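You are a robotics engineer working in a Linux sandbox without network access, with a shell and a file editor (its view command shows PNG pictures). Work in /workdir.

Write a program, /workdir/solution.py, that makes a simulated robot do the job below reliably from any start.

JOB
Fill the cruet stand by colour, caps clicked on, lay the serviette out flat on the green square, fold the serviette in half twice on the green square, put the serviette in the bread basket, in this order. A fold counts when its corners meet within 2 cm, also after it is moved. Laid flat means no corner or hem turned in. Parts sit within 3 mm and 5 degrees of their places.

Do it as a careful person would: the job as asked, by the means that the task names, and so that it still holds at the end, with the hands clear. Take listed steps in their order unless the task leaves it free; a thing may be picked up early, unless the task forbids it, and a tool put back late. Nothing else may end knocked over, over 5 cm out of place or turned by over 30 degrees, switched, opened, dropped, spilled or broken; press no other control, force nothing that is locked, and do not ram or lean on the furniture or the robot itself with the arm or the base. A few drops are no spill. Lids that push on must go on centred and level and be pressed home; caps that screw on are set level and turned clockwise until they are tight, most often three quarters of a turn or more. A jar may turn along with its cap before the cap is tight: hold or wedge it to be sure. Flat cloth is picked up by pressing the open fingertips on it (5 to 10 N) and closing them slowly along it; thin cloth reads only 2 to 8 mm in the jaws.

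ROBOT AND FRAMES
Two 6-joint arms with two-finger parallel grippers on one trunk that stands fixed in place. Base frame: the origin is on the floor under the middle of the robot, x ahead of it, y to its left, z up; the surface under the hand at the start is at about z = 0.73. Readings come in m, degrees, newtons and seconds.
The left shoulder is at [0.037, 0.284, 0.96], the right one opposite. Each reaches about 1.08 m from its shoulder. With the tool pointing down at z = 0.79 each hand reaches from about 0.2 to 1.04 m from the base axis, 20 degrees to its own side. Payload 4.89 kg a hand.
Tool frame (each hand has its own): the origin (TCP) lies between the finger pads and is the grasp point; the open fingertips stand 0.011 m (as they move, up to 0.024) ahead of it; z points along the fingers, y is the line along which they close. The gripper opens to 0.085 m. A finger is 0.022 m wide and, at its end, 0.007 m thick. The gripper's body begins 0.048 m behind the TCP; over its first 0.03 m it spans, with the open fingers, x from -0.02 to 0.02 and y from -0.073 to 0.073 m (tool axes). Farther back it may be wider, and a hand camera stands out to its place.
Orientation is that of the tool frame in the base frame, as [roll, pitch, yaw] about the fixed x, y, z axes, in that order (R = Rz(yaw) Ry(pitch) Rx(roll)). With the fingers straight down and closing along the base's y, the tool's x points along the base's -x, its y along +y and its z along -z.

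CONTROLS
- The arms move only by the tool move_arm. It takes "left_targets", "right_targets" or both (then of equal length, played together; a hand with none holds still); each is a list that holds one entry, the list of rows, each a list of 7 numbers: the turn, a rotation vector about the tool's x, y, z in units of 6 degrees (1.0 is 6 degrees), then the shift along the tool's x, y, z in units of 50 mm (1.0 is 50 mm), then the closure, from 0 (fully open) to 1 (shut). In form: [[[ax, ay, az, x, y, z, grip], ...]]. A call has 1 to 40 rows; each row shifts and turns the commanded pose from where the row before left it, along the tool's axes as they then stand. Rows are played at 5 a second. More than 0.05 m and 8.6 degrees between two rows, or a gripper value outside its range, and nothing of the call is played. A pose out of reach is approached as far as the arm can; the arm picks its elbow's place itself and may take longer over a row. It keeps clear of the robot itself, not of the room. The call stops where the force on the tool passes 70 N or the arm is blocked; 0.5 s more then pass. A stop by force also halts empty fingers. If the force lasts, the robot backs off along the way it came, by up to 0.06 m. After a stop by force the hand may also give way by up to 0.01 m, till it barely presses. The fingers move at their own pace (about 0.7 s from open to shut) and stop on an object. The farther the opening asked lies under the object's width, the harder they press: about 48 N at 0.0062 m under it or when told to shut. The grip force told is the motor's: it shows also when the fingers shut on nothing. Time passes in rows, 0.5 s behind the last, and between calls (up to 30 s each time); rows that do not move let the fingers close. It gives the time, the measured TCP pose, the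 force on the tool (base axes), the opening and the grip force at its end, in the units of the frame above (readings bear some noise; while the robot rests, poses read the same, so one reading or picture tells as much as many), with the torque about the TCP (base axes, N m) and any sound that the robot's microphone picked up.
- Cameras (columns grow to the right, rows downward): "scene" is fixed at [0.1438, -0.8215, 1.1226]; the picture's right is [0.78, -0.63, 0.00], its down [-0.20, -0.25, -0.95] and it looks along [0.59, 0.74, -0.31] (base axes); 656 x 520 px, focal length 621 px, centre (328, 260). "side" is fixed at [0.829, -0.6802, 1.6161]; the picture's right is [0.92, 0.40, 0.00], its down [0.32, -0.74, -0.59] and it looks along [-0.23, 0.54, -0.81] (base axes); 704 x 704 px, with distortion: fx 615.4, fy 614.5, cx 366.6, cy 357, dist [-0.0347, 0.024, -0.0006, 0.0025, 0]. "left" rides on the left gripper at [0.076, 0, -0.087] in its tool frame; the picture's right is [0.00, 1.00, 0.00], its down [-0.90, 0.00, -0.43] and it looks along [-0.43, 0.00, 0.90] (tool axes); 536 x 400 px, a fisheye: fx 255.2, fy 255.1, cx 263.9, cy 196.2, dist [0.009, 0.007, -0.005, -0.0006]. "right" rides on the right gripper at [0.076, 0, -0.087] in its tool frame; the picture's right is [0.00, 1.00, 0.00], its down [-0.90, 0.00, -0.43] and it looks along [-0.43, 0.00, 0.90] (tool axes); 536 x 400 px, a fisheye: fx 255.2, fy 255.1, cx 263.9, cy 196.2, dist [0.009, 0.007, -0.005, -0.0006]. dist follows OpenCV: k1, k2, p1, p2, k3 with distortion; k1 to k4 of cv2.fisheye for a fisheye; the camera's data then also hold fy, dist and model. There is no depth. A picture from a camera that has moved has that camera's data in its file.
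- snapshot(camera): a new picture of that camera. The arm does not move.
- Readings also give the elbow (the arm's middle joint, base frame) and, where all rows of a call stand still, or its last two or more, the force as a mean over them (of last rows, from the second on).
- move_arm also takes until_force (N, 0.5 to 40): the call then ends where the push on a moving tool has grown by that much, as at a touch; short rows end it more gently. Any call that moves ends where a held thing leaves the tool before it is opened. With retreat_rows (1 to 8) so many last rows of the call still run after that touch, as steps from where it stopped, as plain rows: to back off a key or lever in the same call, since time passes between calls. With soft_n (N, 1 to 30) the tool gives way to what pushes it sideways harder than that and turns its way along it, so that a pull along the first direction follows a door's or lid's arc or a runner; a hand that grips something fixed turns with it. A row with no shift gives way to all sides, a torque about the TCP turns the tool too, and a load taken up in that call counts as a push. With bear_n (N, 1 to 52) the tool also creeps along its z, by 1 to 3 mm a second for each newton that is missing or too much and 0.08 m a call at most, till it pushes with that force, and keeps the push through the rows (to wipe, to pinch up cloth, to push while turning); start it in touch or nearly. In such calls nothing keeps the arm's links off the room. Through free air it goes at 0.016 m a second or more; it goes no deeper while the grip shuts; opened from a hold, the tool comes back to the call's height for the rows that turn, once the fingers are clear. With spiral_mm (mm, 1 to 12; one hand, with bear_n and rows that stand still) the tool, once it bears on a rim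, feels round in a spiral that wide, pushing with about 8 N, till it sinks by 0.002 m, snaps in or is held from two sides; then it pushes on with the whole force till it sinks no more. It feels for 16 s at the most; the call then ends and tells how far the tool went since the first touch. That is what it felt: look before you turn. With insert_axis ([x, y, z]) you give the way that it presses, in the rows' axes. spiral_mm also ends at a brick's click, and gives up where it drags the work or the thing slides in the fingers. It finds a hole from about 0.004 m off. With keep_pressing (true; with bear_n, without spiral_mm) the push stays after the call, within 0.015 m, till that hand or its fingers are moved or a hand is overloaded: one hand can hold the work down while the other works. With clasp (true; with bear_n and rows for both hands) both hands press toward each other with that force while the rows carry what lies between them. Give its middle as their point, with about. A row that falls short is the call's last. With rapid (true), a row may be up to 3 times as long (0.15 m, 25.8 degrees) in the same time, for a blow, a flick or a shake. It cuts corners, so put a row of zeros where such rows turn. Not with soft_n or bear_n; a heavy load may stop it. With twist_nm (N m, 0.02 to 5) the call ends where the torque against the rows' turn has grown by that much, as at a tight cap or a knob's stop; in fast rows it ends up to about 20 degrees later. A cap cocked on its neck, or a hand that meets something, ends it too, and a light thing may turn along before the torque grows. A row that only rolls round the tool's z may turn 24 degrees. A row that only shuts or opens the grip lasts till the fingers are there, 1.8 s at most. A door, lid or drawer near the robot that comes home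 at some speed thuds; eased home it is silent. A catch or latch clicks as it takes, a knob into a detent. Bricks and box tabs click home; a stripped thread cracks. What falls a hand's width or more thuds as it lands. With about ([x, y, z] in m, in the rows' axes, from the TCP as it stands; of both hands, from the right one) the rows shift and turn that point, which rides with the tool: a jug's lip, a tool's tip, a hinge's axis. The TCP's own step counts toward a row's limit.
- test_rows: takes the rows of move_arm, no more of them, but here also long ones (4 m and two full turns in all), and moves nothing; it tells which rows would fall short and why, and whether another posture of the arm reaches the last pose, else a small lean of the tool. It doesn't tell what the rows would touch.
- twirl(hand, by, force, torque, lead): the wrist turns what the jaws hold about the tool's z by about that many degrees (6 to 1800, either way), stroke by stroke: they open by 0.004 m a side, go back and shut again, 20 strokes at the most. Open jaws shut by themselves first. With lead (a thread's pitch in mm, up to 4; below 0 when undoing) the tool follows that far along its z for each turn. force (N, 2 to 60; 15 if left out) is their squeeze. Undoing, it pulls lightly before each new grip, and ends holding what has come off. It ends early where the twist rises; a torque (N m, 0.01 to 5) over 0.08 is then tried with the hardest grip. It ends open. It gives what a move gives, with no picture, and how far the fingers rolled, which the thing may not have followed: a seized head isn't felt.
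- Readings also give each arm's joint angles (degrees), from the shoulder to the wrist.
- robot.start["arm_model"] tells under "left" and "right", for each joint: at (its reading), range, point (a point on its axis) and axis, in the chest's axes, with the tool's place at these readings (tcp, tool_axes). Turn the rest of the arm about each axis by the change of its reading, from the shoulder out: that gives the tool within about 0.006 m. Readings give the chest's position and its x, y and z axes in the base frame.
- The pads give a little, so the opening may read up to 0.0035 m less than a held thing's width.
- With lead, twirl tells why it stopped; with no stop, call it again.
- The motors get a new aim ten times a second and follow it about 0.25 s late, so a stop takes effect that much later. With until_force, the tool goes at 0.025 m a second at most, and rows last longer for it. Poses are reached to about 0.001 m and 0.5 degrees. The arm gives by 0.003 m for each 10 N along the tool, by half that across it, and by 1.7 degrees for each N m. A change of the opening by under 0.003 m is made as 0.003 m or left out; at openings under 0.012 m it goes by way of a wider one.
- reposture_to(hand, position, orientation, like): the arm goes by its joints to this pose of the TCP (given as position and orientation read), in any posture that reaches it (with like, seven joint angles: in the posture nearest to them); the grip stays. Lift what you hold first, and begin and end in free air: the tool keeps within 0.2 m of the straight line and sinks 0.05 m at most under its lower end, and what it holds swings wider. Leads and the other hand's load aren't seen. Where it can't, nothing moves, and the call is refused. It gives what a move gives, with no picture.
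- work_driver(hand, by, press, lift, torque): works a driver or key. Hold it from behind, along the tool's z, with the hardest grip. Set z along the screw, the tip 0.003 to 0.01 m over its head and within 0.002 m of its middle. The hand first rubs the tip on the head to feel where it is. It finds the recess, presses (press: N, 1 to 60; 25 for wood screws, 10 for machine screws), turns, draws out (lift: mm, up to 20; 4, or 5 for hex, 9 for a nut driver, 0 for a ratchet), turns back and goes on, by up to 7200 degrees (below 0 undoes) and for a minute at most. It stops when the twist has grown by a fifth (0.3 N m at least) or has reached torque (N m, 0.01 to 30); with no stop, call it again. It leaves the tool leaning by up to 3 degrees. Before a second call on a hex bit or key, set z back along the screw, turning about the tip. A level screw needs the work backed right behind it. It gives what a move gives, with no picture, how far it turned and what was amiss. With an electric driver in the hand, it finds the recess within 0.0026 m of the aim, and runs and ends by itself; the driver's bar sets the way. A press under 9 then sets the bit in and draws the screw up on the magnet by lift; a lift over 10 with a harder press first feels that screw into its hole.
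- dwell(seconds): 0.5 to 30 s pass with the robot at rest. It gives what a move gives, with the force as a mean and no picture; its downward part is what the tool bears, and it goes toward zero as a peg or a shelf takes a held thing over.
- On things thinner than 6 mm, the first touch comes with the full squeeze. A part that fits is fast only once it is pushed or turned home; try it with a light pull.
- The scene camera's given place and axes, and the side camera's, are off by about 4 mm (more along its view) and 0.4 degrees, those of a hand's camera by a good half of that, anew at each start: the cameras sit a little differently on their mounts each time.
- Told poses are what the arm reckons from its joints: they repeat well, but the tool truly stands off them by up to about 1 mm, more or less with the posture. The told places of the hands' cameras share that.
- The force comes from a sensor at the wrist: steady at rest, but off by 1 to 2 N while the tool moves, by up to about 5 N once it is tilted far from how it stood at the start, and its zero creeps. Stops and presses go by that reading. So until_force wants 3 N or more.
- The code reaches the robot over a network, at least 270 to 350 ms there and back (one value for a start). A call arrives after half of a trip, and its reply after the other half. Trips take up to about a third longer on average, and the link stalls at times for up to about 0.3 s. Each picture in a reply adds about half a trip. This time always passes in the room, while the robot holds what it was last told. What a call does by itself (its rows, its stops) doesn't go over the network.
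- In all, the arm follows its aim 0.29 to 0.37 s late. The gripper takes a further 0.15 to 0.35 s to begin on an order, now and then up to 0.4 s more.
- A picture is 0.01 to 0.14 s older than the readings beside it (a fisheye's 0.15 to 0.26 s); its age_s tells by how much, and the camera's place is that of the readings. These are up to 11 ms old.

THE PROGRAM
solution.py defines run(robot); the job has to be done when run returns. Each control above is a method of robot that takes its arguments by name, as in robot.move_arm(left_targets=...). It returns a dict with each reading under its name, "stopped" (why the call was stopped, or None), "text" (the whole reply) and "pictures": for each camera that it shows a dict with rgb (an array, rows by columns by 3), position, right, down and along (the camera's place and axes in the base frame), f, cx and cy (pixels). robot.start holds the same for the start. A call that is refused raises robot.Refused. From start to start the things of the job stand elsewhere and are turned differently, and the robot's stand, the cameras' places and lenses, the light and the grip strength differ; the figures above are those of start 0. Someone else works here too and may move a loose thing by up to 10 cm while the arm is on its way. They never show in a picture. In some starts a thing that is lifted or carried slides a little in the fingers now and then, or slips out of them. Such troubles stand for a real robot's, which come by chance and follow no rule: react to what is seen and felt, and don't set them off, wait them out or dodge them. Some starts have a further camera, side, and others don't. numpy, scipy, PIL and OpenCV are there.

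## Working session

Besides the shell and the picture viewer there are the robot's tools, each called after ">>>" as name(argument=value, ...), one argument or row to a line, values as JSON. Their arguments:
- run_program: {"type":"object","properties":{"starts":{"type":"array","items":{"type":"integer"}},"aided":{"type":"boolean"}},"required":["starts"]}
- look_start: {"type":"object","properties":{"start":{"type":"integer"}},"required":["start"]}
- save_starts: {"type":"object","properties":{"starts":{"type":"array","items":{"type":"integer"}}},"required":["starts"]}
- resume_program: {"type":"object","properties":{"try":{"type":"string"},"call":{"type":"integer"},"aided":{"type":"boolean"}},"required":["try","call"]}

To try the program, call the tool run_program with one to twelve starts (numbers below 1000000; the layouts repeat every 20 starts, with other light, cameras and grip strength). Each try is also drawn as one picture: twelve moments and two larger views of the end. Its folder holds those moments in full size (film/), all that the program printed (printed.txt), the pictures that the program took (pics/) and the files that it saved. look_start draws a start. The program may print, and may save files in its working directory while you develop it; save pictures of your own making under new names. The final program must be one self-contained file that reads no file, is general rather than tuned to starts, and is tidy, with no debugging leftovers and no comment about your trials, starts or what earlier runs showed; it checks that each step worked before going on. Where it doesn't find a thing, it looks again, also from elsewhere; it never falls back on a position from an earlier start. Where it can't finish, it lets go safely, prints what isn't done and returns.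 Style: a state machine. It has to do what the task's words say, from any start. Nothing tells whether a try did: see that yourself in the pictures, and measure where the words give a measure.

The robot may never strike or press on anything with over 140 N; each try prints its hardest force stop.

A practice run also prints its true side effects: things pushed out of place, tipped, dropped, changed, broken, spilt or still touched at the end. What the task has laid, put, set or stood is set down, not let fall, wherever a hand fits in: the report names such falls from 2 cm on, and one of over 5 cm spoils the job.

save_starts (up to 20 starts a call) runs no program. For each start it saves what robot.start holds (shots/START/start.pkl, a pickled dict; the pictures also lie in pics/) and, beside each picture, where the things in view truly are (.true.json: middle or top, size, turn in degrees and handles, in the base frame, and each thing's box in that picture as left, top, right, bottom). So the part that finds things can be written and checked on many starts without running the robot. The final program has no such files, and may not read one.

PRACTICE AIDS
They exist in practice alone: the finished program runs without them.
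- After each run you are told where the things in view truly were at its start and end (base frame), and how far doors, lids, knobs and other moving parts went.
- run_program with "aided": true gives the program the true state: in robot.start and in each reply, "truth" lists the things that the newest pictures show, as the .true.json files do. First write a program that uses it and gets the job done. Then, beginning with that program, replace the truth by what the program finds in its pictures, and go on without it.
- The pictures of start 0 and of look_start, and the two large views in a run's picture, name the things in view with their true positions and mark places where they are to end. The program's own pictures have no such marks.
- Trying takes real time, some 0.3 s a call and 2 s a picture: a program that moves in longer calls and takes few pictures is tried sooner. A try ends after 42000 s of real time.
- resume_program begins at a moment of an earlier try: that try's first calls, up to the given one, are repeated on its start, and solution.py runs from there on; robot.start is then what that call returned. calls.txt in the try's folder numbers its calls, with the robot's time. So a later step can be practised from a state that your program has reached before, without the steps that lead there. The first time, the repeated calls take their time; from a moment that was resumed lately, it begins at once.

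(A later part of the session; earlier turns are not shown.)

```bash
cd /workdir; sed -n 860,1275p solution.py
```

```text
def part_in(sights, part, spots):
    """The likeness and the place, near one of the spots, on which two views agree that the part stands; or None."""
    discs = part.discs()
    spots = spots[sum(sight.painted(part.kind, spots, part.height / 2) > 0.15 for sight in sights) >= 2]
    scores = np.array([sum(sorted(sight.likeness(part.kind, discs, xy) for sight in sights)[-2:]) / 2 for xy in spots])
    while len(spots) and scores.max() > 0.4:
        spot = spots[scores.argmax()]
        fits = [xy for xy in (sight.fit(part.kind, discs, spot, share=0.6) for sight in sights) if xy is not None]
        pair = min(itertools.combinations(fits, 2), key=lambda pair: gap(*pair), default=None)
        if pair and gap(*pair) < 0.004:
            return scores.max(), np.mean(pair, 0)
        scores[np.linalg.norm(spots - spot, axis=1) < 0.02] = 0
    return None


# ---------------------------------------------------------------- filling the stand

PARTS = [*CRUETS.values(), *CAPS.values()]      # in the order in which they go in
LOOKOUTS = ((-0.11, 0.0), (-0.11, 0.14), (-0.11, 0.28), (-0.09, -0.1), (-0.09, 0.42), (0.1, 0.32), (0.1, 0.18))
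HEAP = 0.04                 # the crumpled serviette stands no higher
FLAT_GRIP = 0.0275          # the TCP's height for a part that lies on its side


def hand_boxes(opening):
    """The hand seen from above: each box's middle towards the camera, its half sizes and its underside over the TCP."""
    return [(0, 0.011, opening / 2 + 0.01, -0.024), (0, 0.015, opening / 2 + 0.025, 0.012), (0, 0.02, 0.073, 0.045),
            (0, 0.04, 0.073, 0.075), (0.06, 0.035, 0.018, 0.066)]


def seat_of(part):
    """The height of the part's foot when it is home."""
    return SEAT if part.name == "cruet" else SEAT + CRUETS[part.kind].height - CAP_OVERLAP


class Cruets:
    """Puts the cruets into their stand and the caps on them, with the right hand."""

    def __init__(self, bench):
        self.bench, self.arms, self.eyes = bench, bench.arms, bench.eyes
        self.stand = None
        self.loose = {}         # the places of the parts that stand on the table
        self.home = {}          # and of those that are in the stand
        self.heap = np.zeros((0, 2))
        self.sights, self.spots = [], None              # the last views of the table, and where nothing was found on it
        self.tried = {part: [] for part in PARTS}       # the yaws at which each part was taken

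    def move(self, poses, step=0.045, **options):
        return self.arms.move({"right": poses}, step, **options)

    def hole(self, kind):
        return self.stand.point(HOLES[kind], 0)

    def stack(self, kind):
        """The discs of a ring and of what stands in it."""
        discs = np.vstack([RINGS[kind]] + [part.discs(seat_of(part)) for part in self.home if part.kind == kind])
        return discs[discs[:, 1] >= STAND_TOP]

    def find_stand(self):
        places = [self.bench.green.point(*place) for place in ((-0.05, -0.62), (0.15, -0.6), (0, -0.3), (0, -0.85))]
        for xy in places if self.stand is None else [self.stand.centre] + places:
            first = self.eyes.look("right", xy, 0.36)
            stand = stand_in(first, xy)
            if stand and self.measure_stand(first, stand):
                return
        raise Stuck("the cruet stand is not to be seen")

    def measure_stand(self, first, stand):
        sightings = []
        for view in [first] + [self.eyes.look("right", stand.centre, 0.26, yaw) for yaw in (90, 0, -90)]:
            sight = Sight(view)
            for kind, ring in RINGS.items():
                xy = sight.fit(kind, ring, stand.point(HOLES[kind], 0))
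                if xy is not None:
                    sightings.append((view, view.showing(sight.edges(kind, ring, xy, 0.002)), kind))
        if len({kind for _, _, kind in sightings}) < 2:
            return False
        shape = lambda x: Square(x[:2], wrap(np.degrees(x[2])), STAND)
        misfit = lambda x, view, pixels, kind: np.linalg.norm(
            view.points(pixels, TABLE + STAND_TOP) - shape(x).point(HOLES[kind], 0), axis=1) - RINGS[kind][0, 0] - x[3]
        self.stand = shape(self.eyes.calibrate("right", sightings, misfit, [*stand.centre, np.radians(stand.turn), 0]))
        self.home = {part: self.hole(part.kind) for part in self.home}
        return True

    def take_stock(self):
        """Finds the parts that stand on the table, from more and more places while one is missing."""
        bench, self.sights = self.bench, []
        for lookout in LOOKOUTS:
            xy = self.stand.centre + np.array(lookout) @ bench.green.axes
            self.sights.append(Sight(self.eyes.look("right", xy, 0.33)))
            if len(self.sights) == 3:
                plan = Plan(self.sights[-1].view, xy, 0.3, cell=0.002)
                cloth = Cloth(plan, bench.on_table(plan.xy, 0.006))
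                self.heap = cloth.outline[::8] if cloth.found else self.heap
            if len(self.sights) >= 3 and self.count_parts():
                break

    def count_parts(self):
        spots = lattice(self.stand.centre + [0, 0.1], 0.4, 0.004)
        self.loose, self.spots = {}, spots[self.bench.on_table(spots, 0) & (self.stand.outside(spots) > 0.008)]
        finds = {part: part_in(self.sights, part, self.spots) for part in self.missing()}
        while any(finds.values()):
            part = max(filter(finds.get, finds), key=lambda found: finds[found][0])
            xy = self.loose[part] = finds.pop(part)[1]
            self.spots = self.spots[np.linalg.norm(self.spots - xy, axis=1) > part.radius + 0.008]
            for rival, find in finds.items():
                if find and gap(find[1], xy) < part.radius + 0.008:
                    finds[rival] = part_in(self.sights, rival, self.spots)
        return len(self.loose) == len(self.missing())

    def missing(self):
        return [part for part in PARTS if part not in self.home]

    def posts(self, but):
        """Everything that stands about, as rows of x, y, radius and height."""
        things = [(self.stand.point(run, 0), [(0.036, STAND_TOP)]) for run in np.linspace(-0.105, 0.105, 9)]
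        things += [(xy, [(0.004, HEAP)]) for xy in self.heap]
        things += [(self.bench.basket.point(*place), [(0.01, RIM - TABLE)]) for place in lattice(0, BASKET / 2 - 0.01, 0.018)]
        things += [(xy, part.discs()) for part, xy in self.loose.items() if part != but]
        things += [(xy, part.discs(seat_of(part))) for part, xy in self.home.items() if part != but]
        return np.array([(*xy, *disc) for xy, discs in things for disc in discs])

    @staticmethod
    def lowest(posts, xy, yaw, boxes, margin):
        """The height of the TCP over the table at which these boxes touch what comes within the margin of them."""
        local = (posts[:, :2] - xy) @ np.array([-heading(yaw), heading(yaw + 90)]).T
        apart = lambda middle, *half: np.linalg.norm((np.abs(local - [middle, 0]) - half).clip(0), axis=1) - posts[:, 2]
        return max(posts[apart(*box) < margin, 3].max(initial=0) - under for *box, under in boxes)

    def grip_for(self, part):
        """The grip that keeps the hand clear of the part's neighbours and needs little turning."""
        posts, xy, opening = self.posts(part), self.loose[part], 2 * part.radius + 0.016

        def merit(yaw):
            room = sum(self.lowest(posts, xy, yaw, hand_boxes(opening), margin) < part.grip - 0.003
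                       for margin in np.arange(-0.006, 0.016, 0.002))
            return room - abs(yaw - self.stand.turn) / 100 - sum(abs(wrap(yaw - old, 180)) < 25 for old in self.tried[part])

        return Pose(at(xy, TABLE + part.grip), max(range(-120, 121, 10), key=merit), opening=opening)

    def holds(self, part):
        return self.arms.aim["right"].opening < 0.001 and abs(self.arms.width("right") - 2 * part.radius) < 0.004

    def pick(self, part):
        """Looks at the part from right above it, then takes it; false if it isn't in the fingers."""
        arms, grip = self.arms, self.grip_for(part)
        self.tried[part].append(grip.yaw)
        ready = grip.raised(part.height - part.grip + 0.035)
        self.move(arms.over("right", ready) + [ready])
        xy = Sight(self.eyes.take("right")).fit(part.kind, part.discs(), grip.p[:2], between=True)
        if xy is None or gap(xy, grip.p) > 0.005:
            return False
        self.loose[part] = xy
        grip = grip.to(xy, grip.p[2])
        if not self.move([ready.to(xy, ready.p[2] - 0.005), grip], 0.01, until_force=8):
            self.move(grip.opened(0))
        if not self.holds(part):
            self.let_go(part)
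        return self.holds(part)

    def let_go(self, part):
        self.arms.aim["right"] = self.arms.measured("right")
        self.move(self.arms.aim["right"].opened(2 * part.radius + 0.016))
        self.arms.rise(["right"], max(part.height - part.grip, 0) + 0.035)

    def route(self, part, goal, yaw, foot):
        """The lowest way for the part between the other things to a place, where its foot is at least so high."""
        posts, start = self.posts(part), self.arms.aim["right"]
        boxes = hand_boxes(2 * part.radius) + [(0, 0.9 * part.radius, 0.9 * part.radius, -part.grip)]

        def bent(bend):
            count = 2 + int(max((gap(start.p, goal) + np.linalg.norm(bend)) / 0.02, abs(yaw - start.yaw) / 8))
            shares = np.linspace(0, 1, count)
            spots = start.p[:2] + np.outer(shares, goal - start.p[:2]) + np.outer(4 * shares * (1 - shares), bend)
            yaws = start.yaw + shares * (yaw - start.yaw)
            needed = [self.lowest(posts, xy, turn, boxes, 0.012) + 0.012 for xy, turn in zip(spots, yaws)]
            heights = ndimage.maximum_filter1d(needed[:-1] + [max(needed[-1], foot + part.grip)], 3)
            cost = np.sum(heights - part.grip + 0.01) + np.sum(~self.bench.on_table(spots, 0.03)) * 0.1
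            return cost, [Pose(at(xy, TABLE + z), turn, opening=0) for xy, z, turn in zip(spots, heights, yaws)]

        bends = [np.zeros(2)] + [size * heading(way) for size in (0.03, 0.06) for way in (90, 135, 180, 0, 45)]
        return min(map(bent, bends), key=lambda option: option[0])[1]

    def carry(self, part, poses):
        if self.move(poses + poses[-1:], 0.03) or not self.holds(part):
            raise Slipped

    def sits_well(self, part):
        """Whether the part still hangs in the fingers as it was taken."""
        tcp = self.arms.measured("right").p
        xy = Sight(self.eyes.take("right")).fit(part.kind, part.discs(tcp[2] - TABLE - part.grip), tcp[:2], True, 0.38)
        return xy is not None and gap(xy, tcp) < 0.004

    def lower(self, part, xy, foot):
        """Lowers the part till it touches; returns how far above the expected height that is."""
        aim = self.arms.aim["right"]
        above = aim.to(xy, TABLE + part.grip + foot)
        if not self.move([aim.to(xy, aim.p[2]), above.raised(min(0.03, aim.p[2] - above.p[2]))], 0.02):
            self.move(above.raised(-0.004), 0.003, until_force=5)
        return self.short_of(part, foot)

    def short_of(self, part, foot):
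        if not self.holds(part):
            raise Slipped
        return self.arms.measured("right").p[2] - TABLE - part.grip - foot

    def place(self, part):
        """Carries the part to beside its place, looks down on that and sets it in; false if it won't go down."""
        arms, seat, goal = self.arms, seat_of(part), self.hole(part.kind)
        rim = STAND_TOP if part.name == "cruet" else seat + CAP_OVERLAP
        way = self.route(part, goal + 0.055 * self.stand.axes[0], self.stand.turn, rim + 0.012)
        gate = max(1, np.argmax([self.stand.outside(pose.p[:2]) < part.radius + 0.015 for pose in way]))
        self.carry(part, way[:gate])
        if len(self.tried[part]) < 4 and not self.sits_well(part):
            raise Slipped
        self.carry(part, way[gate:])
        seen = Sight(self.eyes.take("right")).fit(part.kind, self.stack(part.kind), goal)
        if seen is None or gap(seen, goal) > 0.008:
            raise Slipped
        self.stand.centre += (seen - goal) / 2
        short = self.lower(part, seen, seat)
        if short > 0.006:
            self.move(arms.aim["right"], rows=3, bear_n=10, spiral_mm=4)
        if self.short_of(part, seat) > 0.0135:
            raise Slipped
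        if part.name == "cap":
            if self.short_of(part, seat) > 0.006:
                return False
            self.move(arms.aim["right"], rows=8, bear_n=30)
        self.let_go(part)
        self.home[part] = seen
        return True

    def press_home(self, cap):
        """Presses the cap's top with the shut fingertips; returns how far that then stands above its height."""
        arms = self.arms
        top = Pose(np.zeros(3), self.stand.turn, opening=0).tip_at(at(self.home[cap], TABLE + seat_of(cap) + cap.height))
        self.move(top.raised(0.016))
        if self.move(top.raised(-0.005), 0.003, until_force=5):
            self.move(arms.aim["right"], rows=6, bear_n=50)
        proud = arms.measured("right").p[2] - top.p[2]
        self.move(top.raised(0.03), 0.02)
        return proud

    def take_off(self, cap):
        """Takes hold of a cap that isn't home."""
        grip = Pose(at(self.home.pop(cap), TABLE + seat_of(cap) + cap.grip + 0.003), self.stand.turn, opening=0.05)
        self.move(grip.raised(0.03))
        if not self.move(grip, 0.01, until_force=8):
            self.move(grip.opened(0))

    def put_back(self, part):
        """Stands a part that is still in the fingers where it came from."""
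        if self.holds(part):
            try:
                self.carry(part, self.route(part, self.loose[part], self.tried[part][-1], 0.035))
                self.lower(part, self.loose[part], 0.0)
            except Slipped:
                pass
        self.let_go(part)

    def astray(self):
        """The parts that a look from in front of the stand doesn't show in it, and that stand on the table instead."""
        sight = Sight(self.eyes.look("right", self.stand.centre - 0.1 * self.bench.green.axes[0], 0.33))
        doubtful = [kind for kind in KINDS if sight.fit(kind, self.stack(kind), self.hole(kind)) is None]
        if doubtful:
            placed, self.home = self.home, {part: xy for part, xy in self.home.items() if part.kind not in doubtful}
            self.take_stock()
            self.home = {part: xy for part, xy in placed.items() if part not in self.loose}
        return self.missing()

    def search(self, part):
        """Looks from right above wherever the part's colour shows, and notes its place if it stands there.

        If it lies on its side, returns its middle and the bearing of its top."""
        shares = np.sort([sight.painted(part.kind, self.spots, part.radius) for sight in self.sights], 0)[-2:].mean(0)
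        for _ in range(8):
            xy = self.spots[shares.argmax()]
            apart = np.linalg.norm(self.spots - xy, axis=1)
            first = Sight(self.eyes.look("right", xy, 0.26))
            lying = first.lying(part, xy)
            second = Sight(self.eyes.look("right", lying[0] if lying else xy, 0.26, 90))
            standing = part_in([first, second], part, self.spots[apart < 0.07])
            if standing:
                self.loose[part] = standing[1]
                break
            if lying:
                return second.lying(part, lying[0]) or lying
            shares[apart < 0.05] = 0
            if shares.max() < 0.1:
                break
        return None

    def pick_lying(self, part, middle, top):
        """Takes a lying part across its body, with the camera over its foot."""
        arms = self.arms
        xy = middle - (0.013 if part.height > 0.07 else 0) * heading(top)
        azimuth = bearing(xy - arms.base["right"][:2])
        yaw = azimuth + np.clip(wrap(top - azimuth), -155, 155)
        grip = Pose(at(xy, TABLE + FLAT_GRIP), yaw, opening=2 * part.radius + 0.02)
        self.tried[part].append(0)
        self.move(arms.over("right", grip.raised(0.04)))
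        if not self.move(grip, 0.01, until_force=8):
            self.move(grip.opened(0))
        if not self.holds(part):
            self.let_go(part)
        return self.holds(part)

    def free_spot(self, part):
        """A place on the bare table with room to swing the hand over a part, and for the forearm to the right of it."""
        posts, spots = self.posts(part), lattice(self.stand.centre + [0, 0.24], 0.3, 0.02)
        spots = [xy for xy in spots[self.bench.on_table(spots, 0.06) & (spots[:, 0] < self.stand.centre[0] + 0.2)]
                 if all(self.arms.reaches("right", self.tipping(xy, lean, 0)) for lean in (-35, 0, 55))]
        needs = (((0, 0), [(0, 0.09, 0.06, 0.0), (0, 0.25, 0.09, 0.05)]), ((-0.15, -0.3), [(0, 0.16, 0.2, 0.09)]))
        room = lambda xy: sum(all(self.lowest(posts, xy + offset, -90, boxes, margin) <= 0 for offset, boxes in needs)
                              for margin in np.arange(-0.04, 0.03, 0.01))
        return max(spots, key=lambda xy: room(xy) - gap(xy, self.stand.centre - [0.15, 0]))

    @staticmethod
    def tipping(xy, lean, height, opening=0.0):
        """Fingers that close along x and point lean degrees to the left, with their tips at a height over xy."""
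        return Pose(np.zeros(3), -90, (0, lean), opening).tip_at(at(xy, TABLE + height))

    def turn_upright(self, part, quarters):
        """Sets down a part that is held lying or upside down and tips it over, a quarter turn at a time."""
        arms, opening = self.arms, 2 * part.radius + 0.01
        pose = lambda xy, lean, height: self.tipping(xy, lean, height, opening)
        arms.aim["right"] = arms.measured("right")
        arms.rise(["right"], 0.03)
        xy, lean = self.free_spot(part), 0
        self.move(arms.over("right", pose(xy, 0, 0.04).opened(0)), 0.03)
        self.touch_down(part, pose(xy, 0, -0.002), opening)
        for height in (part.height / 2, part.radius)[-quarters:]:
            tips = xy + [0, 0.005]
            self.move([pose(tips, tilt, 0.004) for tilt in np.linspace(lean, 55, 6)], 0.02)
            self.move(arms.aim["right"].opened(0))
            local = arms.aim["right"].axes.T @ (at(xy, TABLE + height) - arms.aim["right"].p)
            lean = -35
            self.move([pose(tips, tilt, 0.012 + 0.5 * part.height).opened(0) for tilt in (55, 25, -5, lean)], 0.02)
            self.touch_down(part, pose(tips, lean, -0.002), opening)
            xy = (arms.aim["right"].p + arms.aim["right"].axes @ local)[:2]
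        self.move(arms.aim["right"].shifted(-0.06 * arms.aim["right"].axes[:, 2]), 0.02)
        self.loose[part] = xy

    def touch_down(self, part, pose, opening):
        if not self.holds(part):
            raise Slipped
        self.move(pose.opened(0), 0.003, until_force=4)
        self.move(self.arms.measured("right").opened(opening))


# ---------------------------------------------------------------- handling cloth

PINCH = 0.04                # the opening from which a corner or hem is pinched up
ONE_LAYER = 0.0014          # the jaws read at least this much on a pinched-up layer
LOOK_HEIGHT = 0.44
CLOSE_HEIGHT = 0.36


@dataclass(frozen=True)
class Scoop:
    """A hand that leans along way, one finger above the other, with the lower fingertip over a spot."""
    spot: np.ndarray
    way: float
    roll: float = 0.0
    lean: float = 52.0

    def pose(self, height, opening=0.0, back=0.0):
        pose = Pose(np.zeros(3), self.way + 90 + self.roll, tuple(self.lean * heading(self.way)), opening)
        axes = pose.axes
        lower = pose.ahead * axes[:, 2] - opening / 2 * np.sign(axes[2, 1]) * axes[:, 1]
        return pose.shifted(at(self.spot - back * heading(self.way), TABLE + height) - lower)

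    def entry(self, opening):
        """From beside the cloth, below the table's top, to right under it."""
        low = -0.01 - 0.4 * opening
        return [self.pose(low, opening, 0.04), self.pose(low, opening), self.pose(-0.004, opening)]


class Fingers:
    """What one or both hands do to cloth that lies on the table."""

    def __init__(self, arms):
        self.arms = arms

    def pose(self, hand, xy, height, yaw, lean=(0, 0), opening=0.0, level=False):
        """Fingertips at a height over xy; level keeps both of them equally high when the arm must lean to reach."""
        pose = Pose(np.zeros(3), yaw, tuple(lean), opening).tip_at(at(xy, TABLE + height))
        way = heading(yaw) * np.sign(heading(yaw) @ (xy - self.arms.base[hand][:2])) if level else None
        return self.arms.within_reach(hand, pose, way)

    def track(self, hand, spots, yaws, lean=(0, 0)):
        """Poses of the shut fingertips on the table, all with the lean that the farthest of them needs."""
        lean = max((self.pose(hand, xy, 0, 0, lean).lean for xy in spots), key=lambda needed: gap(needed, lean))
        return [self.pose(hand, xy, 0, yaw, lean) for xy, yaw in zip(spots, np.broadcast_to(yaws, len(spots)))]

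    def can_follow(self, tracks):
        return self.arms.can_go({h: self.arms.over(h, track[0]) + track[1:] for h, track in tracks.items()})

    def approach(self, poses):
        """Brings the fingertips to just over the table at these poses; false if something is in their way."""
        arms = self.arms
        if len(poses) == 1:
            arms.park(other(*poses))
        arms.move({h: arms.over(h, pose.raised(0.03)) for h, pose in poses.items()})
        if (any(np.linalg.norm(arms.measured(h).p - pose.raised(0.03).p) > 0.02 for h, pose in poses.items())
                or arms.move({h: [pose.raised(0.012), pose.raised(0.004)] for h, pose in poses.items()})):
            arms.rise(poses, 0.05)
            return False
        return True

    def press(self, hands, force):
        for _ in range(3):
            self.arms.move({h: self.arms.aim[h] for h in hands}, rows=4, bear_n=force)
            if all(self.arms.force(h)[2] > 0.4 * force for h in hands):
                break
```

```bash
cd /workdir; sed -n 1275,1700p solution.py
```

```text
    def drag(self, tracks, step=0.012):
        """Presses the fingertips on the cloth and slides it along the table; false if they didn't get there."""
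        arms = self.arms
        if not self.approach({h: track[0] for h, track in tracks.items()}):
            return False
        self.press(tracks, 6)
        legs = {h: [pose.raised(arms.aim[h].p[2] - track[0].p[2]) for pose in track[1:]] for h, track in tracks.items()}
        return not arms.move(legs, step, bear_n=6)

    def slide(self, tracks, step=0.012):
        self.drag(tracks, step)
        self.arms.rise(tracks, 0.04, 0.02)

    def holds(self, hand):
        return self.arms.aim[hand].opening < 0.001 and 0.0005 < self.arms.width(hand) < 0.02 and hand not in self.arms.emptied

    def pinch(self, hand, pose, force=9, drift=(0, 0)):
        """Presses the open fingertips on the cloth and shuts them along it, rocking a little, while the hand drifts."""
        arms = self.arms
        self.press([hand], force)
        aim = arms.aim[hand]
        steps = [replace(aim.spread(pose.opening * (1 - k / 10)).shifted(at(drift, 0) * k / 10), yaw=aim.yaw + k % 2)
                 for k in range(1, 11)]
        arms.move({hand: steps + steps[-1:]})
        if not self.holds(hand) or arms.width(hand) < ONE_LAYER:
            raise Slipped

    def unpinch(self, shifts):
        """Opens the fingers while they press on the table, which draws the pinched fold flat again."""
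        arms = self.arms
        self.press(shifts, 4)
        steps = {h: [replace(arms.aim[h].spread(0.054 * k / 8).shifted(at(shift, 0) * k / 8), yaw=arms.aim[h].yaw + k % 2)
                     for k in (1, 2, 3, 4, 5, 6, 7, 8, 8)] for h, shift in shifts.items()}
        arms.move(steps)
        arms.rise(shifts, 0.04, 0.015)

    def carry(self, legs, step):
        """A move along waypoints with the cloth in the fingers."""
        if self.arms.move(legs, step) == OUT_OF_REACH:
            self.arms.move({h: leg[-1] for h, leg in legs.items()}, step)
        if not all(self.holds(h) and np.linalg.norm(self.arms.measured(h).p - leg[-1].p) < 0.06 for h, leg in legs.items()):
            raise Slipped

    def scoop(self, scoops, opening):
        """Brings a finger up under cloth that stands out over the table's edge, and shuts the other down on it."""
        arms, entries = self.arms, {h: scoop.entry(opening) for h, scoop in scoops.items()}
        if arms.move({h: arms.over(h, entry[0]) for h, entry in entries.items()}):
            arms.rise(scoops, 0.05)
            raise Slipped
        if not arms.move({h: entry[1:] for h, entry in entries.items()}, 0.012):
            arms.move({h: scoop.pose(0.0, 0.015, -0.002) for h, scoop in scoops.items()}, 0.004)
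            arms.move({h: [scoop.pose(0.001, 0.0, -0.003)] * 2 for h, scoop in scoops.items()}, rows=2)
            if all(map(self.holds, scoops)):
                return
        self.unscoop(scoops, opening)
        raise Slipped

    def unscoop(self, scoops, opening):
        self.arms.move({h: scoop.entry(opening)[::-1] for h, scoop in scoops.items()}, 0.012)

    def release(self, scoops, height, rises):
        """Opens leaning fingers a little and draws them out from between the layers, each rising by so much."""
        self.arms.move({h: scoop.pose(height, 0.02) for h, scoop in scoops.items()}, rows=3)
        self.arms.move({h: [scoop.pose(height + rises[h], 0.02, 0.03), scoop.pose(height + 0.05, 0.02, 0.04)]
                        for h, scoop in scoops.items()}, 0.012)


class Bench:
    """Knows where the green square, the table's near edge, the basket and the serviette are."""

    def __init__(self, arms, eyes):
        self.arms, self.eyes, self.fingers = arms, eyes, Fingers(arms)
        self.green = self.basket = self.where = None
        self.edge = None        # the table's near edge, along the green square's first axis

    def find_green(self):
        for xy in ((0.62, 0.25), (0.75, 0.45), (0.55, 0.0), (0.8, 0.1)):
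            for _ in range(3):
                plan = Plan(self.eyes.look("left", xy, LOOK_HEIGHT), xy, 0.45, TABLE, 0.002)
                patch = green_patch(plan)
                if patch.sum() * plan.cell ** 2 < 0.02:
                    break
                square = Square.around(plan.xy[patch])
                if abs(square.size[0] - square.size[1]) < 0.015 and square.size.min() > SIDE + 0.03:
                    return self.measure_green(plan.view, square)
                xy = square.centre + 0.5 * (square.centre - xy)
        raise Stuck("the green square is not to be seen")

    def measure_green(self, first, square):
        views = [first] + [self.eyes.look("left", square.centre, height, yaw)
                           for height, yaw in ((LOOK_HEIGHT, 90), (0.33, 0), (LOOK_HEIGHT, -90))]
        sightings = [(view, green_edges(view, square), None) for view in views]
        shape = lambda x: Square(x[:2], np.degrees(x[2]), (x[3], x[3]))
        misfit = lambda x, view, pixels, _: shape(x).outside(view.points(pixels, TABLE))
        self.green = shape(self.eyes.calibrate("left", [s for s in sightings if len(s[1]) > 8], misfit,
                                               [*square.centre, np.radians(square.turn), square.size.mean()]))
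        self.edge = -wood_before(View(views[1].picture, self.eyes.mount["left"]), self.green)

    def feel_edge(self):
        """Touches the table's near edge with the side of the shut fingers."""
        arms, green = self.arms, self.green
        arms.park("left")
        for guess in self.edge - np.arange(0, 0.07, 0.03):
            start, end = (self.fingers.pose("right", green.point(guess + run, -0.05), -0.008, green.turn) for run in (-0.035, 0.02))
            arms.move({"right": arms.over("right", start.raised(0.016))})
            touched = not arms.move({"right": start}, 0.004, until_force=4) and arms.move({"right": end}, 0.004, until_force=4)
            self.edge = green.local(arms.measured("right").tip[:2])[0] + 0.011
            arms.move({"right": [start.to(start.p, arms.aim["right"].p[2]), start.raised(0.05)]})
            if touched:
                return
        raise Stuck("the table's near edge is not to be felt")

    def find_basket(self):
        places = [self.green.point(*place) for place in ((0.15, -0.65), (0.05, -0.4), (0, -0.8), (0.3, -0.55))]
        for xy in places if self.basket is None else [self.basket.centre] + places:
            for _ in range(3):
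                basket = basket_in(self.eyes.look("right", xy, CLOSE_HEIGHT), xy)
                if basket is None:
                    break
                if gap(basket.centre, xy) < 0.04:
                    self.basket = basket
                    return
                xy = basket.centre
        raise Stuck("the basket is not to be seen")

    def hand_for(self, xy):
        return "left" if self.green.local(xy)[1] > -0.42 else "right"

    def look(self, height):
        """Finds the cloth, first where it was last, and takes it in from above."""
        places = [self.green.point(*place) for place in ((0, -0.3), (0, 0), (0.1, -0.6), (0, 0.3), (0.25, -0.2))]
        for xy in places if self.where is None else [self.where] + places:
            for _ in range(4):
                plan = Plan(self.eyes.look(self.hand_for(xy), xy, height), xy, 0.32)
                cloth = Cloth(plan, self.on_table(plan.xy, 0.006))
                if not cloth.found:
                    break
                self.where = (cloth.points.min(0) + cloth.points.max(0)) / 2
                if cloth.whole and gap(self.where, xy) < 0.07:
                    return cloth
                xy, height = self.where, height + (0 if cloth.whole else 0.04)
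        raise Stuck("the serviette is not to be seen")

    def look_again(self, cloth):
        """Adds a picture from farther left, which shows whether the corners lie on the table."""
        second = self.eyes.look("left", self.where + [0, 0.14], LOOK_HEIGHT)
        return Cloth(cloth.plan, cloth.table, Plan(second, self.where, 0.32))

    def on_table(self, points, margin):
        """Whether points lie so far clear of the table's near edge."""
        return self.green.local(points)[..., 0] > self.edge + margin

    def overhangs(self, cloth):
        return not self.on_table(cloth.outline, 0.009).all()

    def on_green(self, cloth):
        return self.green.outside(cloth.outline).max() < 0.0

    def in_basket(self, cloth):
        return self.basket is not None and self.basket.outside(cloth.outline).max() < 0.005


# ---------------------------------------------------------------- spreading the serviette

CORNER_GRIP = 0.036         # from a corner's tip to where it is pinched
CORNER_PRESS = 0.024        # and to where a fingertip slides it


def lay_path(end, trail, length):
    """Places and heights along which a hanging length of cloth is swept onto the table and drawn out to the end."""
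    return [(end + run * trail, height) for run, height in
            ((length + 0.055, length + 0.012), (length - 0.015, length - 0.03), (0.012, 0.025), (0, 0.003))]


def yaws_for(turn):
    """The first and last yaw of a hand that turns by so much and ends with its fingers closing along x."""
    last = 90 if turn > 0 else -90
    return last - turn, last


class Lay:
    """The way of two hands that hold one hem; the cloth is to end beyond them (1) or between them and the robot (-1)."""

    def __init__(self, fingers, green, centre, beyond, yaws):
        self.fingers, self.green, self.centre, self.yaws = fingers, green, centre, yaws
        self.trail = beyond * green.axes[0]
        self.path = lay_path(centre - self.trail * (SIDE / 2 - 0.035), self.trail, SIDE - 0.025)

    def pair(self, xy, height, apart):
        aside, crowd = self.green.axes[1], np.clip((0.21 - apart) * 200, 0, 22)
        return {h: self.fingers.pose(h, xy + SIGN[h] * aside * apart / 2, height, self.green.turn + self.yaws[h],
                                     -SIGN[h] * crowd * aside, level=height < 0.03) for h in HANDS}

    def top(self, apart):
        return self.pair(self.path[1][0], SIDE + 0.06, apart)

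    def lift(self, grips):
        """From the grips up to the top, while the hem turns about its middle."""
        top = self.top(min(gap(grips["left"].tip, grips["right"].tip) - 0.005, 0.205))
        first, last = ((pair["left"].tip - pair["right"].tip)[:2] / 2 for pair in (grips, top))
        legs = {h: [grips[h].raised(0.02)] for h in HANDS}
        for share in (0.15, 0.4, 0.7, 1):
            poses = {h: grips[h].blend(top[h], share) for h in HANDS}
            middle = (poses["left"].tip + poses["right"].tip)[:2] / 2
            half = np.interp(share, (0, 1), np.linalg.norm([first, last], axis=1)) * heading(
                bearing(first) + share * wrap(bearing(last) - bearing(first)))
            z = np.interp(share ** 0.6, (0, 1), (TABLE, top["left"].tip[2]))
            for h, pose in poses.items():
                legs[h].append(self.fingers.arms.within_reach(h, pose.tip_at(at(middle + SIGN[h] * half, z))))
        return legs

    def down(self, apart):
        stages = [self.pair(xy, height, apart) for xy, height in self.path]
        return {h: [stage[h] for stage in stages] for h in HANDS}


class Spreader:
    """Works a crumpled cloth flat on the green square, a step at a time."""

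    def __init__(self, bench):
        self.bench, self.arms, self.fingers = bench, bench.arms, bench.fingers
        self.steps = []
        self.best = 0.0         # the largest area so far
        self.stale = 0          # the steps since it last grew
        self.chance = np.random.default_rng(0)

    def streak(self, step):
        """How many times in a row this step was the last one taken."""
        return len(list(itertools.takewhile(step.__eq__, reversed(self.steps))))

    def since(self, *steps):
        """The steps taken since the last of these."""
        return list(itertools.takewhile(lambda step: step not in steps, reversed(self.steps)))

    def step(self, cloth):
        self.best, self.stale = (cloth.area, 0) if cloth.area > self.best + 0.003 else (self.best, self.stale + 1)
        try:
            self.choose(cloth)
        except Slipped:
            self.set_down()

    def start_afresh(self):
        self.best, self.stale = 0.0, 0

    def choose(self, cloth):
        bench = self.bench
        if cloth.open and self.streak("square up") < 3 and self.square_up(cloth):
            return
        flattest = cloth.area > 0.93 * SIDE ** 2
        tuck = self.pick_tuck(cloth) if flattest or not self.streak("tease") or not any(cloth.hems()) else None
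        if tuck and (self.strip(cloth, tuck) if abs(self.to_robot(tuck)) < 60
                     else self.streak("spin") < 2 and self.spin(cloth, np.clip(1.1 * self.to_robot(tuck), -100, 100))):
            return
        if self.stale > (20 if self.best > 0.8 * SIDE ** 2 else 9) or bench.hand_for(bench.where) == "right":
            return self.shake_out(cloth)
        if min(self.streak("lift"), self.stale) < 2:
            if cloth.corners and not cloth.open:
                cloth = bench.look_again(cloth)
            plan = self.plan_lift(cloth.hems())
            if not plan and self.stale and cloth.area < 0.8 * SIDE ** 2:
                plan = self.plan_lift(cloth.part_hems(0.19 if self.stale < 3 else 0.14))
            if plan:
                return self.lift_and_lay(*plan)
        return self.tease(cloth)

    def square_up(self, cloth):
        """Slides two corners of an open cloth to their places, so that the rest is drawn flat behind them."""
        arms, green, options = self.arms, self.bench.green, []
        tips, ideal = cloth.squared()
        shift = green.centre - tips.mean(0)
        slack = np.array([(tip - place) @ c.inward for tip, place, c in zip(tips, ideal, cloth.corners)]).clip(0)
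        for i in range(4):
            pair = [i, (i + 1) % 4]
            out = heading(green.facing(bearing(tips[pair].mean(0) - tips.mean(0))).turn)
            need, sideways = shift @ out, shift @ across(out)
            most = max(need, 0.025)
            middle = green.centre + out * np.clip(0.025 - need, 0, 0.028) - across(out) * (sideways - np.clip(sideways, -most, most))
            starts = [tips[k] + CORNER_PRESS * cloth.corners[k].inward for k in pair]
            ends = [middle + (SIDE / 2 + 0.002 - CORNER_PRESS / np.sqrt(2)) * (out + side * across(out)) for side in (-1, 1)]
            options.append((need + 2 * slack[pair].sum(), middle, starts, ends))
        for _, middle, starts, ends in sorted(options, key=lambda option: -option[0])[:2]:
            order = np.argsort([-(start @ [0.5, 1]) for start in starts])
            tracks = {h: self.fingers.track(h, [starts[k], ends[k]], bearing(starts[k] - arms.base[h][:2]))
                      for h, k in zip(HANDS, order)}
            if self.bench.on_table(np.array(starts), 0.02).all() and self.fingers.can_follow(tracks):
                self.steps.append("square up")
                self.fingers.slide(tracks)
                self.bench.where = middle
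                return True
        return False

    def tease(self, cloth):
        """Drags the cloth by a free corner, else by its rim, so that what lies tucked under it trails out."""
        self.steps.append("tease")
        bench, green, count, options = self.bench, self.bench.green, self.streak("tease"), []
        by_rim = count % 3 == 1 and cloth.area < 0.7 * SIDE ** 2
        core = cloth.core(0.014)
        nearest = cloth.outline[np.argmin(cloth.outline @ green.axes[0])]
        room = Square(green.point(0.02, -0.08), green.turn, (0.32, 0.48))
        for way in map(heading, range(0, 360, 15)):
            grips = [(c.tip + CORNER_PRESS * c.inward, -(c.ahead, c.behind)[k] @ way + 0.3 * ((count + k) % 2))
                     for c in cloth.corners if -c.inward @ way > 0.2 for k in (0, 1)]
            if not grips or by_rim:
                grips = [(core[np.argmax(core @ way)], -2.0 if cloth.corners and not by_rim else 0.0)]
            for start, merit in grips:
                runs = [run for run in np.arange(0.04, 0.25, 0.01) if room.outside(start + run * way) < 0
                        and (way @ green.axes[0] >= 0 or bench.on_table(nearest + run * way, 0.04))]
                if runs and bench.on_table(start, 0.015):
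                    end = start + max(runs) * way
                    options.append((merit + 5 * max(runs) - gap(end, room.centre) + 0.2 * self.chance.random(), start, end))
        if not options:
            raise Stuck("the serviette lies where it can't be dragged")
        _, start, end = max(options, key=lambda option: option[0])
        self.fingers.slide({"left": self.fingers.track("left", [start, end], wrap(bearing(end - start) + 90, 180))}, 0.02)
        bench.where = bench.where + 0.8 * (end - start)

    def pick_tuck(self, cloth):
        """The turned-in corner or hem to open next, if the cloth is flat enough for that."""
        strips = self.since("lift", "tease", "shake out").count("strip")
        if cloth.area < 0.8 * SIDE ** 2 or strips >= 4:
            return None
        tucks = list(cloth.tucks(opposite=strips == 2 and len(cloth.corners) == 4))
        if max(tuck.depth for tuck in tucks) > 0.07:
            return None
        handy = lambda tuck: 0.02 * tuck.hides_corner - abs(self.to_robot(tuck)) / 12000
        return max(tucks, key=lambda tuck: tuck.depth + handy(tuck) * (1 if strips < 2 else 0.3))

    def to_robot(self, tuck):
        """The turn that points a tuck at the table's near edge."""
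        return wrap(self.bench.green.turn + 180 - bearing(tuck.out))

    def spin(self, cloth, turn):
        """Turns the cloth about its middle, with a fingertip on either side."""
        green, shares = self.bench.green, np.linspace(0, 1, 8)
        way = green.turn + 90 - turn / 2
        radius = min(0.14, *(gap(cloth.rim(SIGN[h] * heading(way), 0.025), cloth.centre) for h in HANDS))
        offsets = np.array([(radius + 0.002 * share) * heading(way + share * turn) for share in shares])
        for aside in (-0.1, -0.15, -0.05, -0.2):
            goal = green.point(0.01, aside)
            middles = cloth.centre + np.outer(shares, goal - cloth.centre)
            tracks = {h: self.fingers.track(h, middles + SIGN[h] * offsets, (shares - 0.5) * turn - 15 * SIGN[h]) for h in HANDS}
            if self.fingers.can_follow(tracks):
                self.steps.append("spin")
                self.fingers.slide(tracks)
                self.bench.where = goal
                return True
        return False

    def strip(self, cloth, tuck):
        """Slides a tuck out over the table's edge and back under a hovering fingertip, so that the edge strips it open."""
        arms, fingers, green, edge = self.arms, self.fingers, self.bench.green, self.bench.edge
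        core, turn, shares = cloth.core(0.016), self.to_robot(tuck), np.linspace(0, 1, 5)
        behind = tuck.foot - (np.clip(tuck.depth, 0.02, 0.04) + 0.014) * tuck.out
        lead, tail = core[np.argmin(np.linalg.norm(core - behind, axis=1))], cloth.rim(-tuck.out, 0.025)
        overhang = (tuck.foot - lead) @ tuck.out - 0.011
        pull = at((2 * overhang + 0.025) * green.axes[0], 0)
        turned = lambda v, by: np.linalg.norm(v) * heading(bearing(v) + by)
        for aside, front in itertools.product((-0.1, -0.15, -0.05, -0.2, 0), HANDS[::1 if turn > 0 else -1]):
            goal = green.point(edge - overhang + (tuck.foot - cloth.centre) @ tuck.out, aside)
            tracks = {h: fingers.track(h, [cloth.centre + s * (goal - cloth.centre) + turned(spot - cloth.centre, s * turn)
                                           for s in shares], green.turn + (shares - 1) * turn)
                      for h, spot in ((front, lead), (other(front), tail))}
            hover = [fingers.pose(front, goal + turned(spot - cloth.centre, turn), 0.0045, green.turn)
                     for spot in (lead, tuck.foot - 0.008 * tuck.out)]
            if fingers.can_follow({front: tracks[front] + [hover[1], hover[1].shifted(pull)],
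                                   other(front): tracks[other(front)] + [tracks[other(front)][-1].shifted(by) for by in (0, pull)]}):
                break
        else:
            return False
        self.steps.append("strip")
        if fingers.drag(tracks):
            arms.move({front: hover}, 0.008)
            arms.move({h: arms.aim[h].shifted(pull) for h in HANDS}, 0.006)
            arms.move({front: arms.aim[front].shifted(at(-0.008 * green.axes[0], 0))})
            fingers.press([front], 8)
        arms.rise(HANDS, 0.04, 0.02)
        self.bench.where = goal + pull[:2]
        return True

    def shake_out(self, cloth):
        """Lifts the cloth by one spot of its rim, so that its folds fall open."""
        self.steps.append("shake out")
        self.start_afresh()
        bench, box, core = self.bench, cloth.box(), cloth.core(0.02)
        hand, out = bench.hand_for(bench.where), box.axes[np.argmin(box.size)]
        out = out * np.sign(out.sum())
        spot, floor = box.centre + out * box.size.min() / 2 + across(out) * self.chance.uniform(-0.04, 0.04), 0.0
        if bench.basket is not None and bench.basket.outside(core).min() < -0.04:
            spot, floor = bench.basket.centre, 0.006
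        spot = core[np.argmin(np.linalg.norm(core - spot, axis=1))]
        first, last = yaws_for(wrap(90 - bearing(out)))
        grip = self.fingers.pose(hand, spot, floor, first, opening=PINCH, level=True)
        if self.fingers.approach({hand: grip}):
            self.fingers.pinch(hand, grip)
            self.sweep(hand, last)

    def sweep(self, hand, yaw):
        """Lays what hangs from one hand out along the table."""
        arms, fingers, green = self.arms, self.fingers, self.bench.green
        end, aim, aside = green.point(0.02, 0.1 if hand == "left" else -0.05), arms.aim[hand], green.axes[1]
        up = arms.within_reach(hand, aim.raised(max(TABLE + 0.34 - aim.tip[2], 0)))
        fingers.carry({hand: [up] + [fingers.pose(hand, xy, height, yaw) for xy, height in lay_path(end, -aside, 0.33)]}, 0.035)
        fingers.unpinch({hand: (0, 0)})
        self.bench.where = end - 0.17 * aside

    def plan_lift(self, hems):
        """The best way for both hands to take the ends of a hem and lay the cloth down again, or None."""
        arms, bench, plans = self.arms, self.bench, []
        inset = CORNER_GRIP + 0.006 * (self.steps.count("slip") % 3)
        for a, b in hems:
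            for corners, beyond in (({"left": a, "right": b}, 1), ({"left": b, "right": a}, -1)):
                turn = wrap(bearing(corners["left"].tip - corners["right"].tip) - 90)
                if -105 < turn < 75 and all(bench.on_table(c.tip + inset * c.inward, 0.03) for c in (a, b)):
                    merit = min(a.match, b.match) + 0.15 * beyond - abs(turn) / 500 - 20 * max(a.height, b.height)
                    plans.append((merit + 0.15 * self.stale * self.chance.random(), corners, beyond, turn))
        for _, corners, beyond, turn in sorted(plans, key=lambda plan: -plan[0]):
            crowd = np.clip((0.26 - gap(corners["left"].tip, corners["right"].tip)) * 170, 0, 24)
            grips, drifts, yaws = {}, {}, {}
            for hand, corner in corners.items():
                spot, yaw = corner.tip + inset * corner.inward, -SIGN[hand] * (90 - 45 * beyond)
                start = yaw + turn + wrap(bearing(corner.inward) - yaw - turn)
                azimuth = bearing(spot - arms.base[hand][:2])
                flip = 0 if abs(start - azimuth) < 145 else -180 * np.sign(start - azimuth)
                grips[hand] = self.fingers.pose(hand, spot, 0, start + flip, crowd * corner.inward, PINCH, True)
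                drifts[hand] = -SIGN[hand] * beyond * across(corner.inward) * PINCH / 2
```

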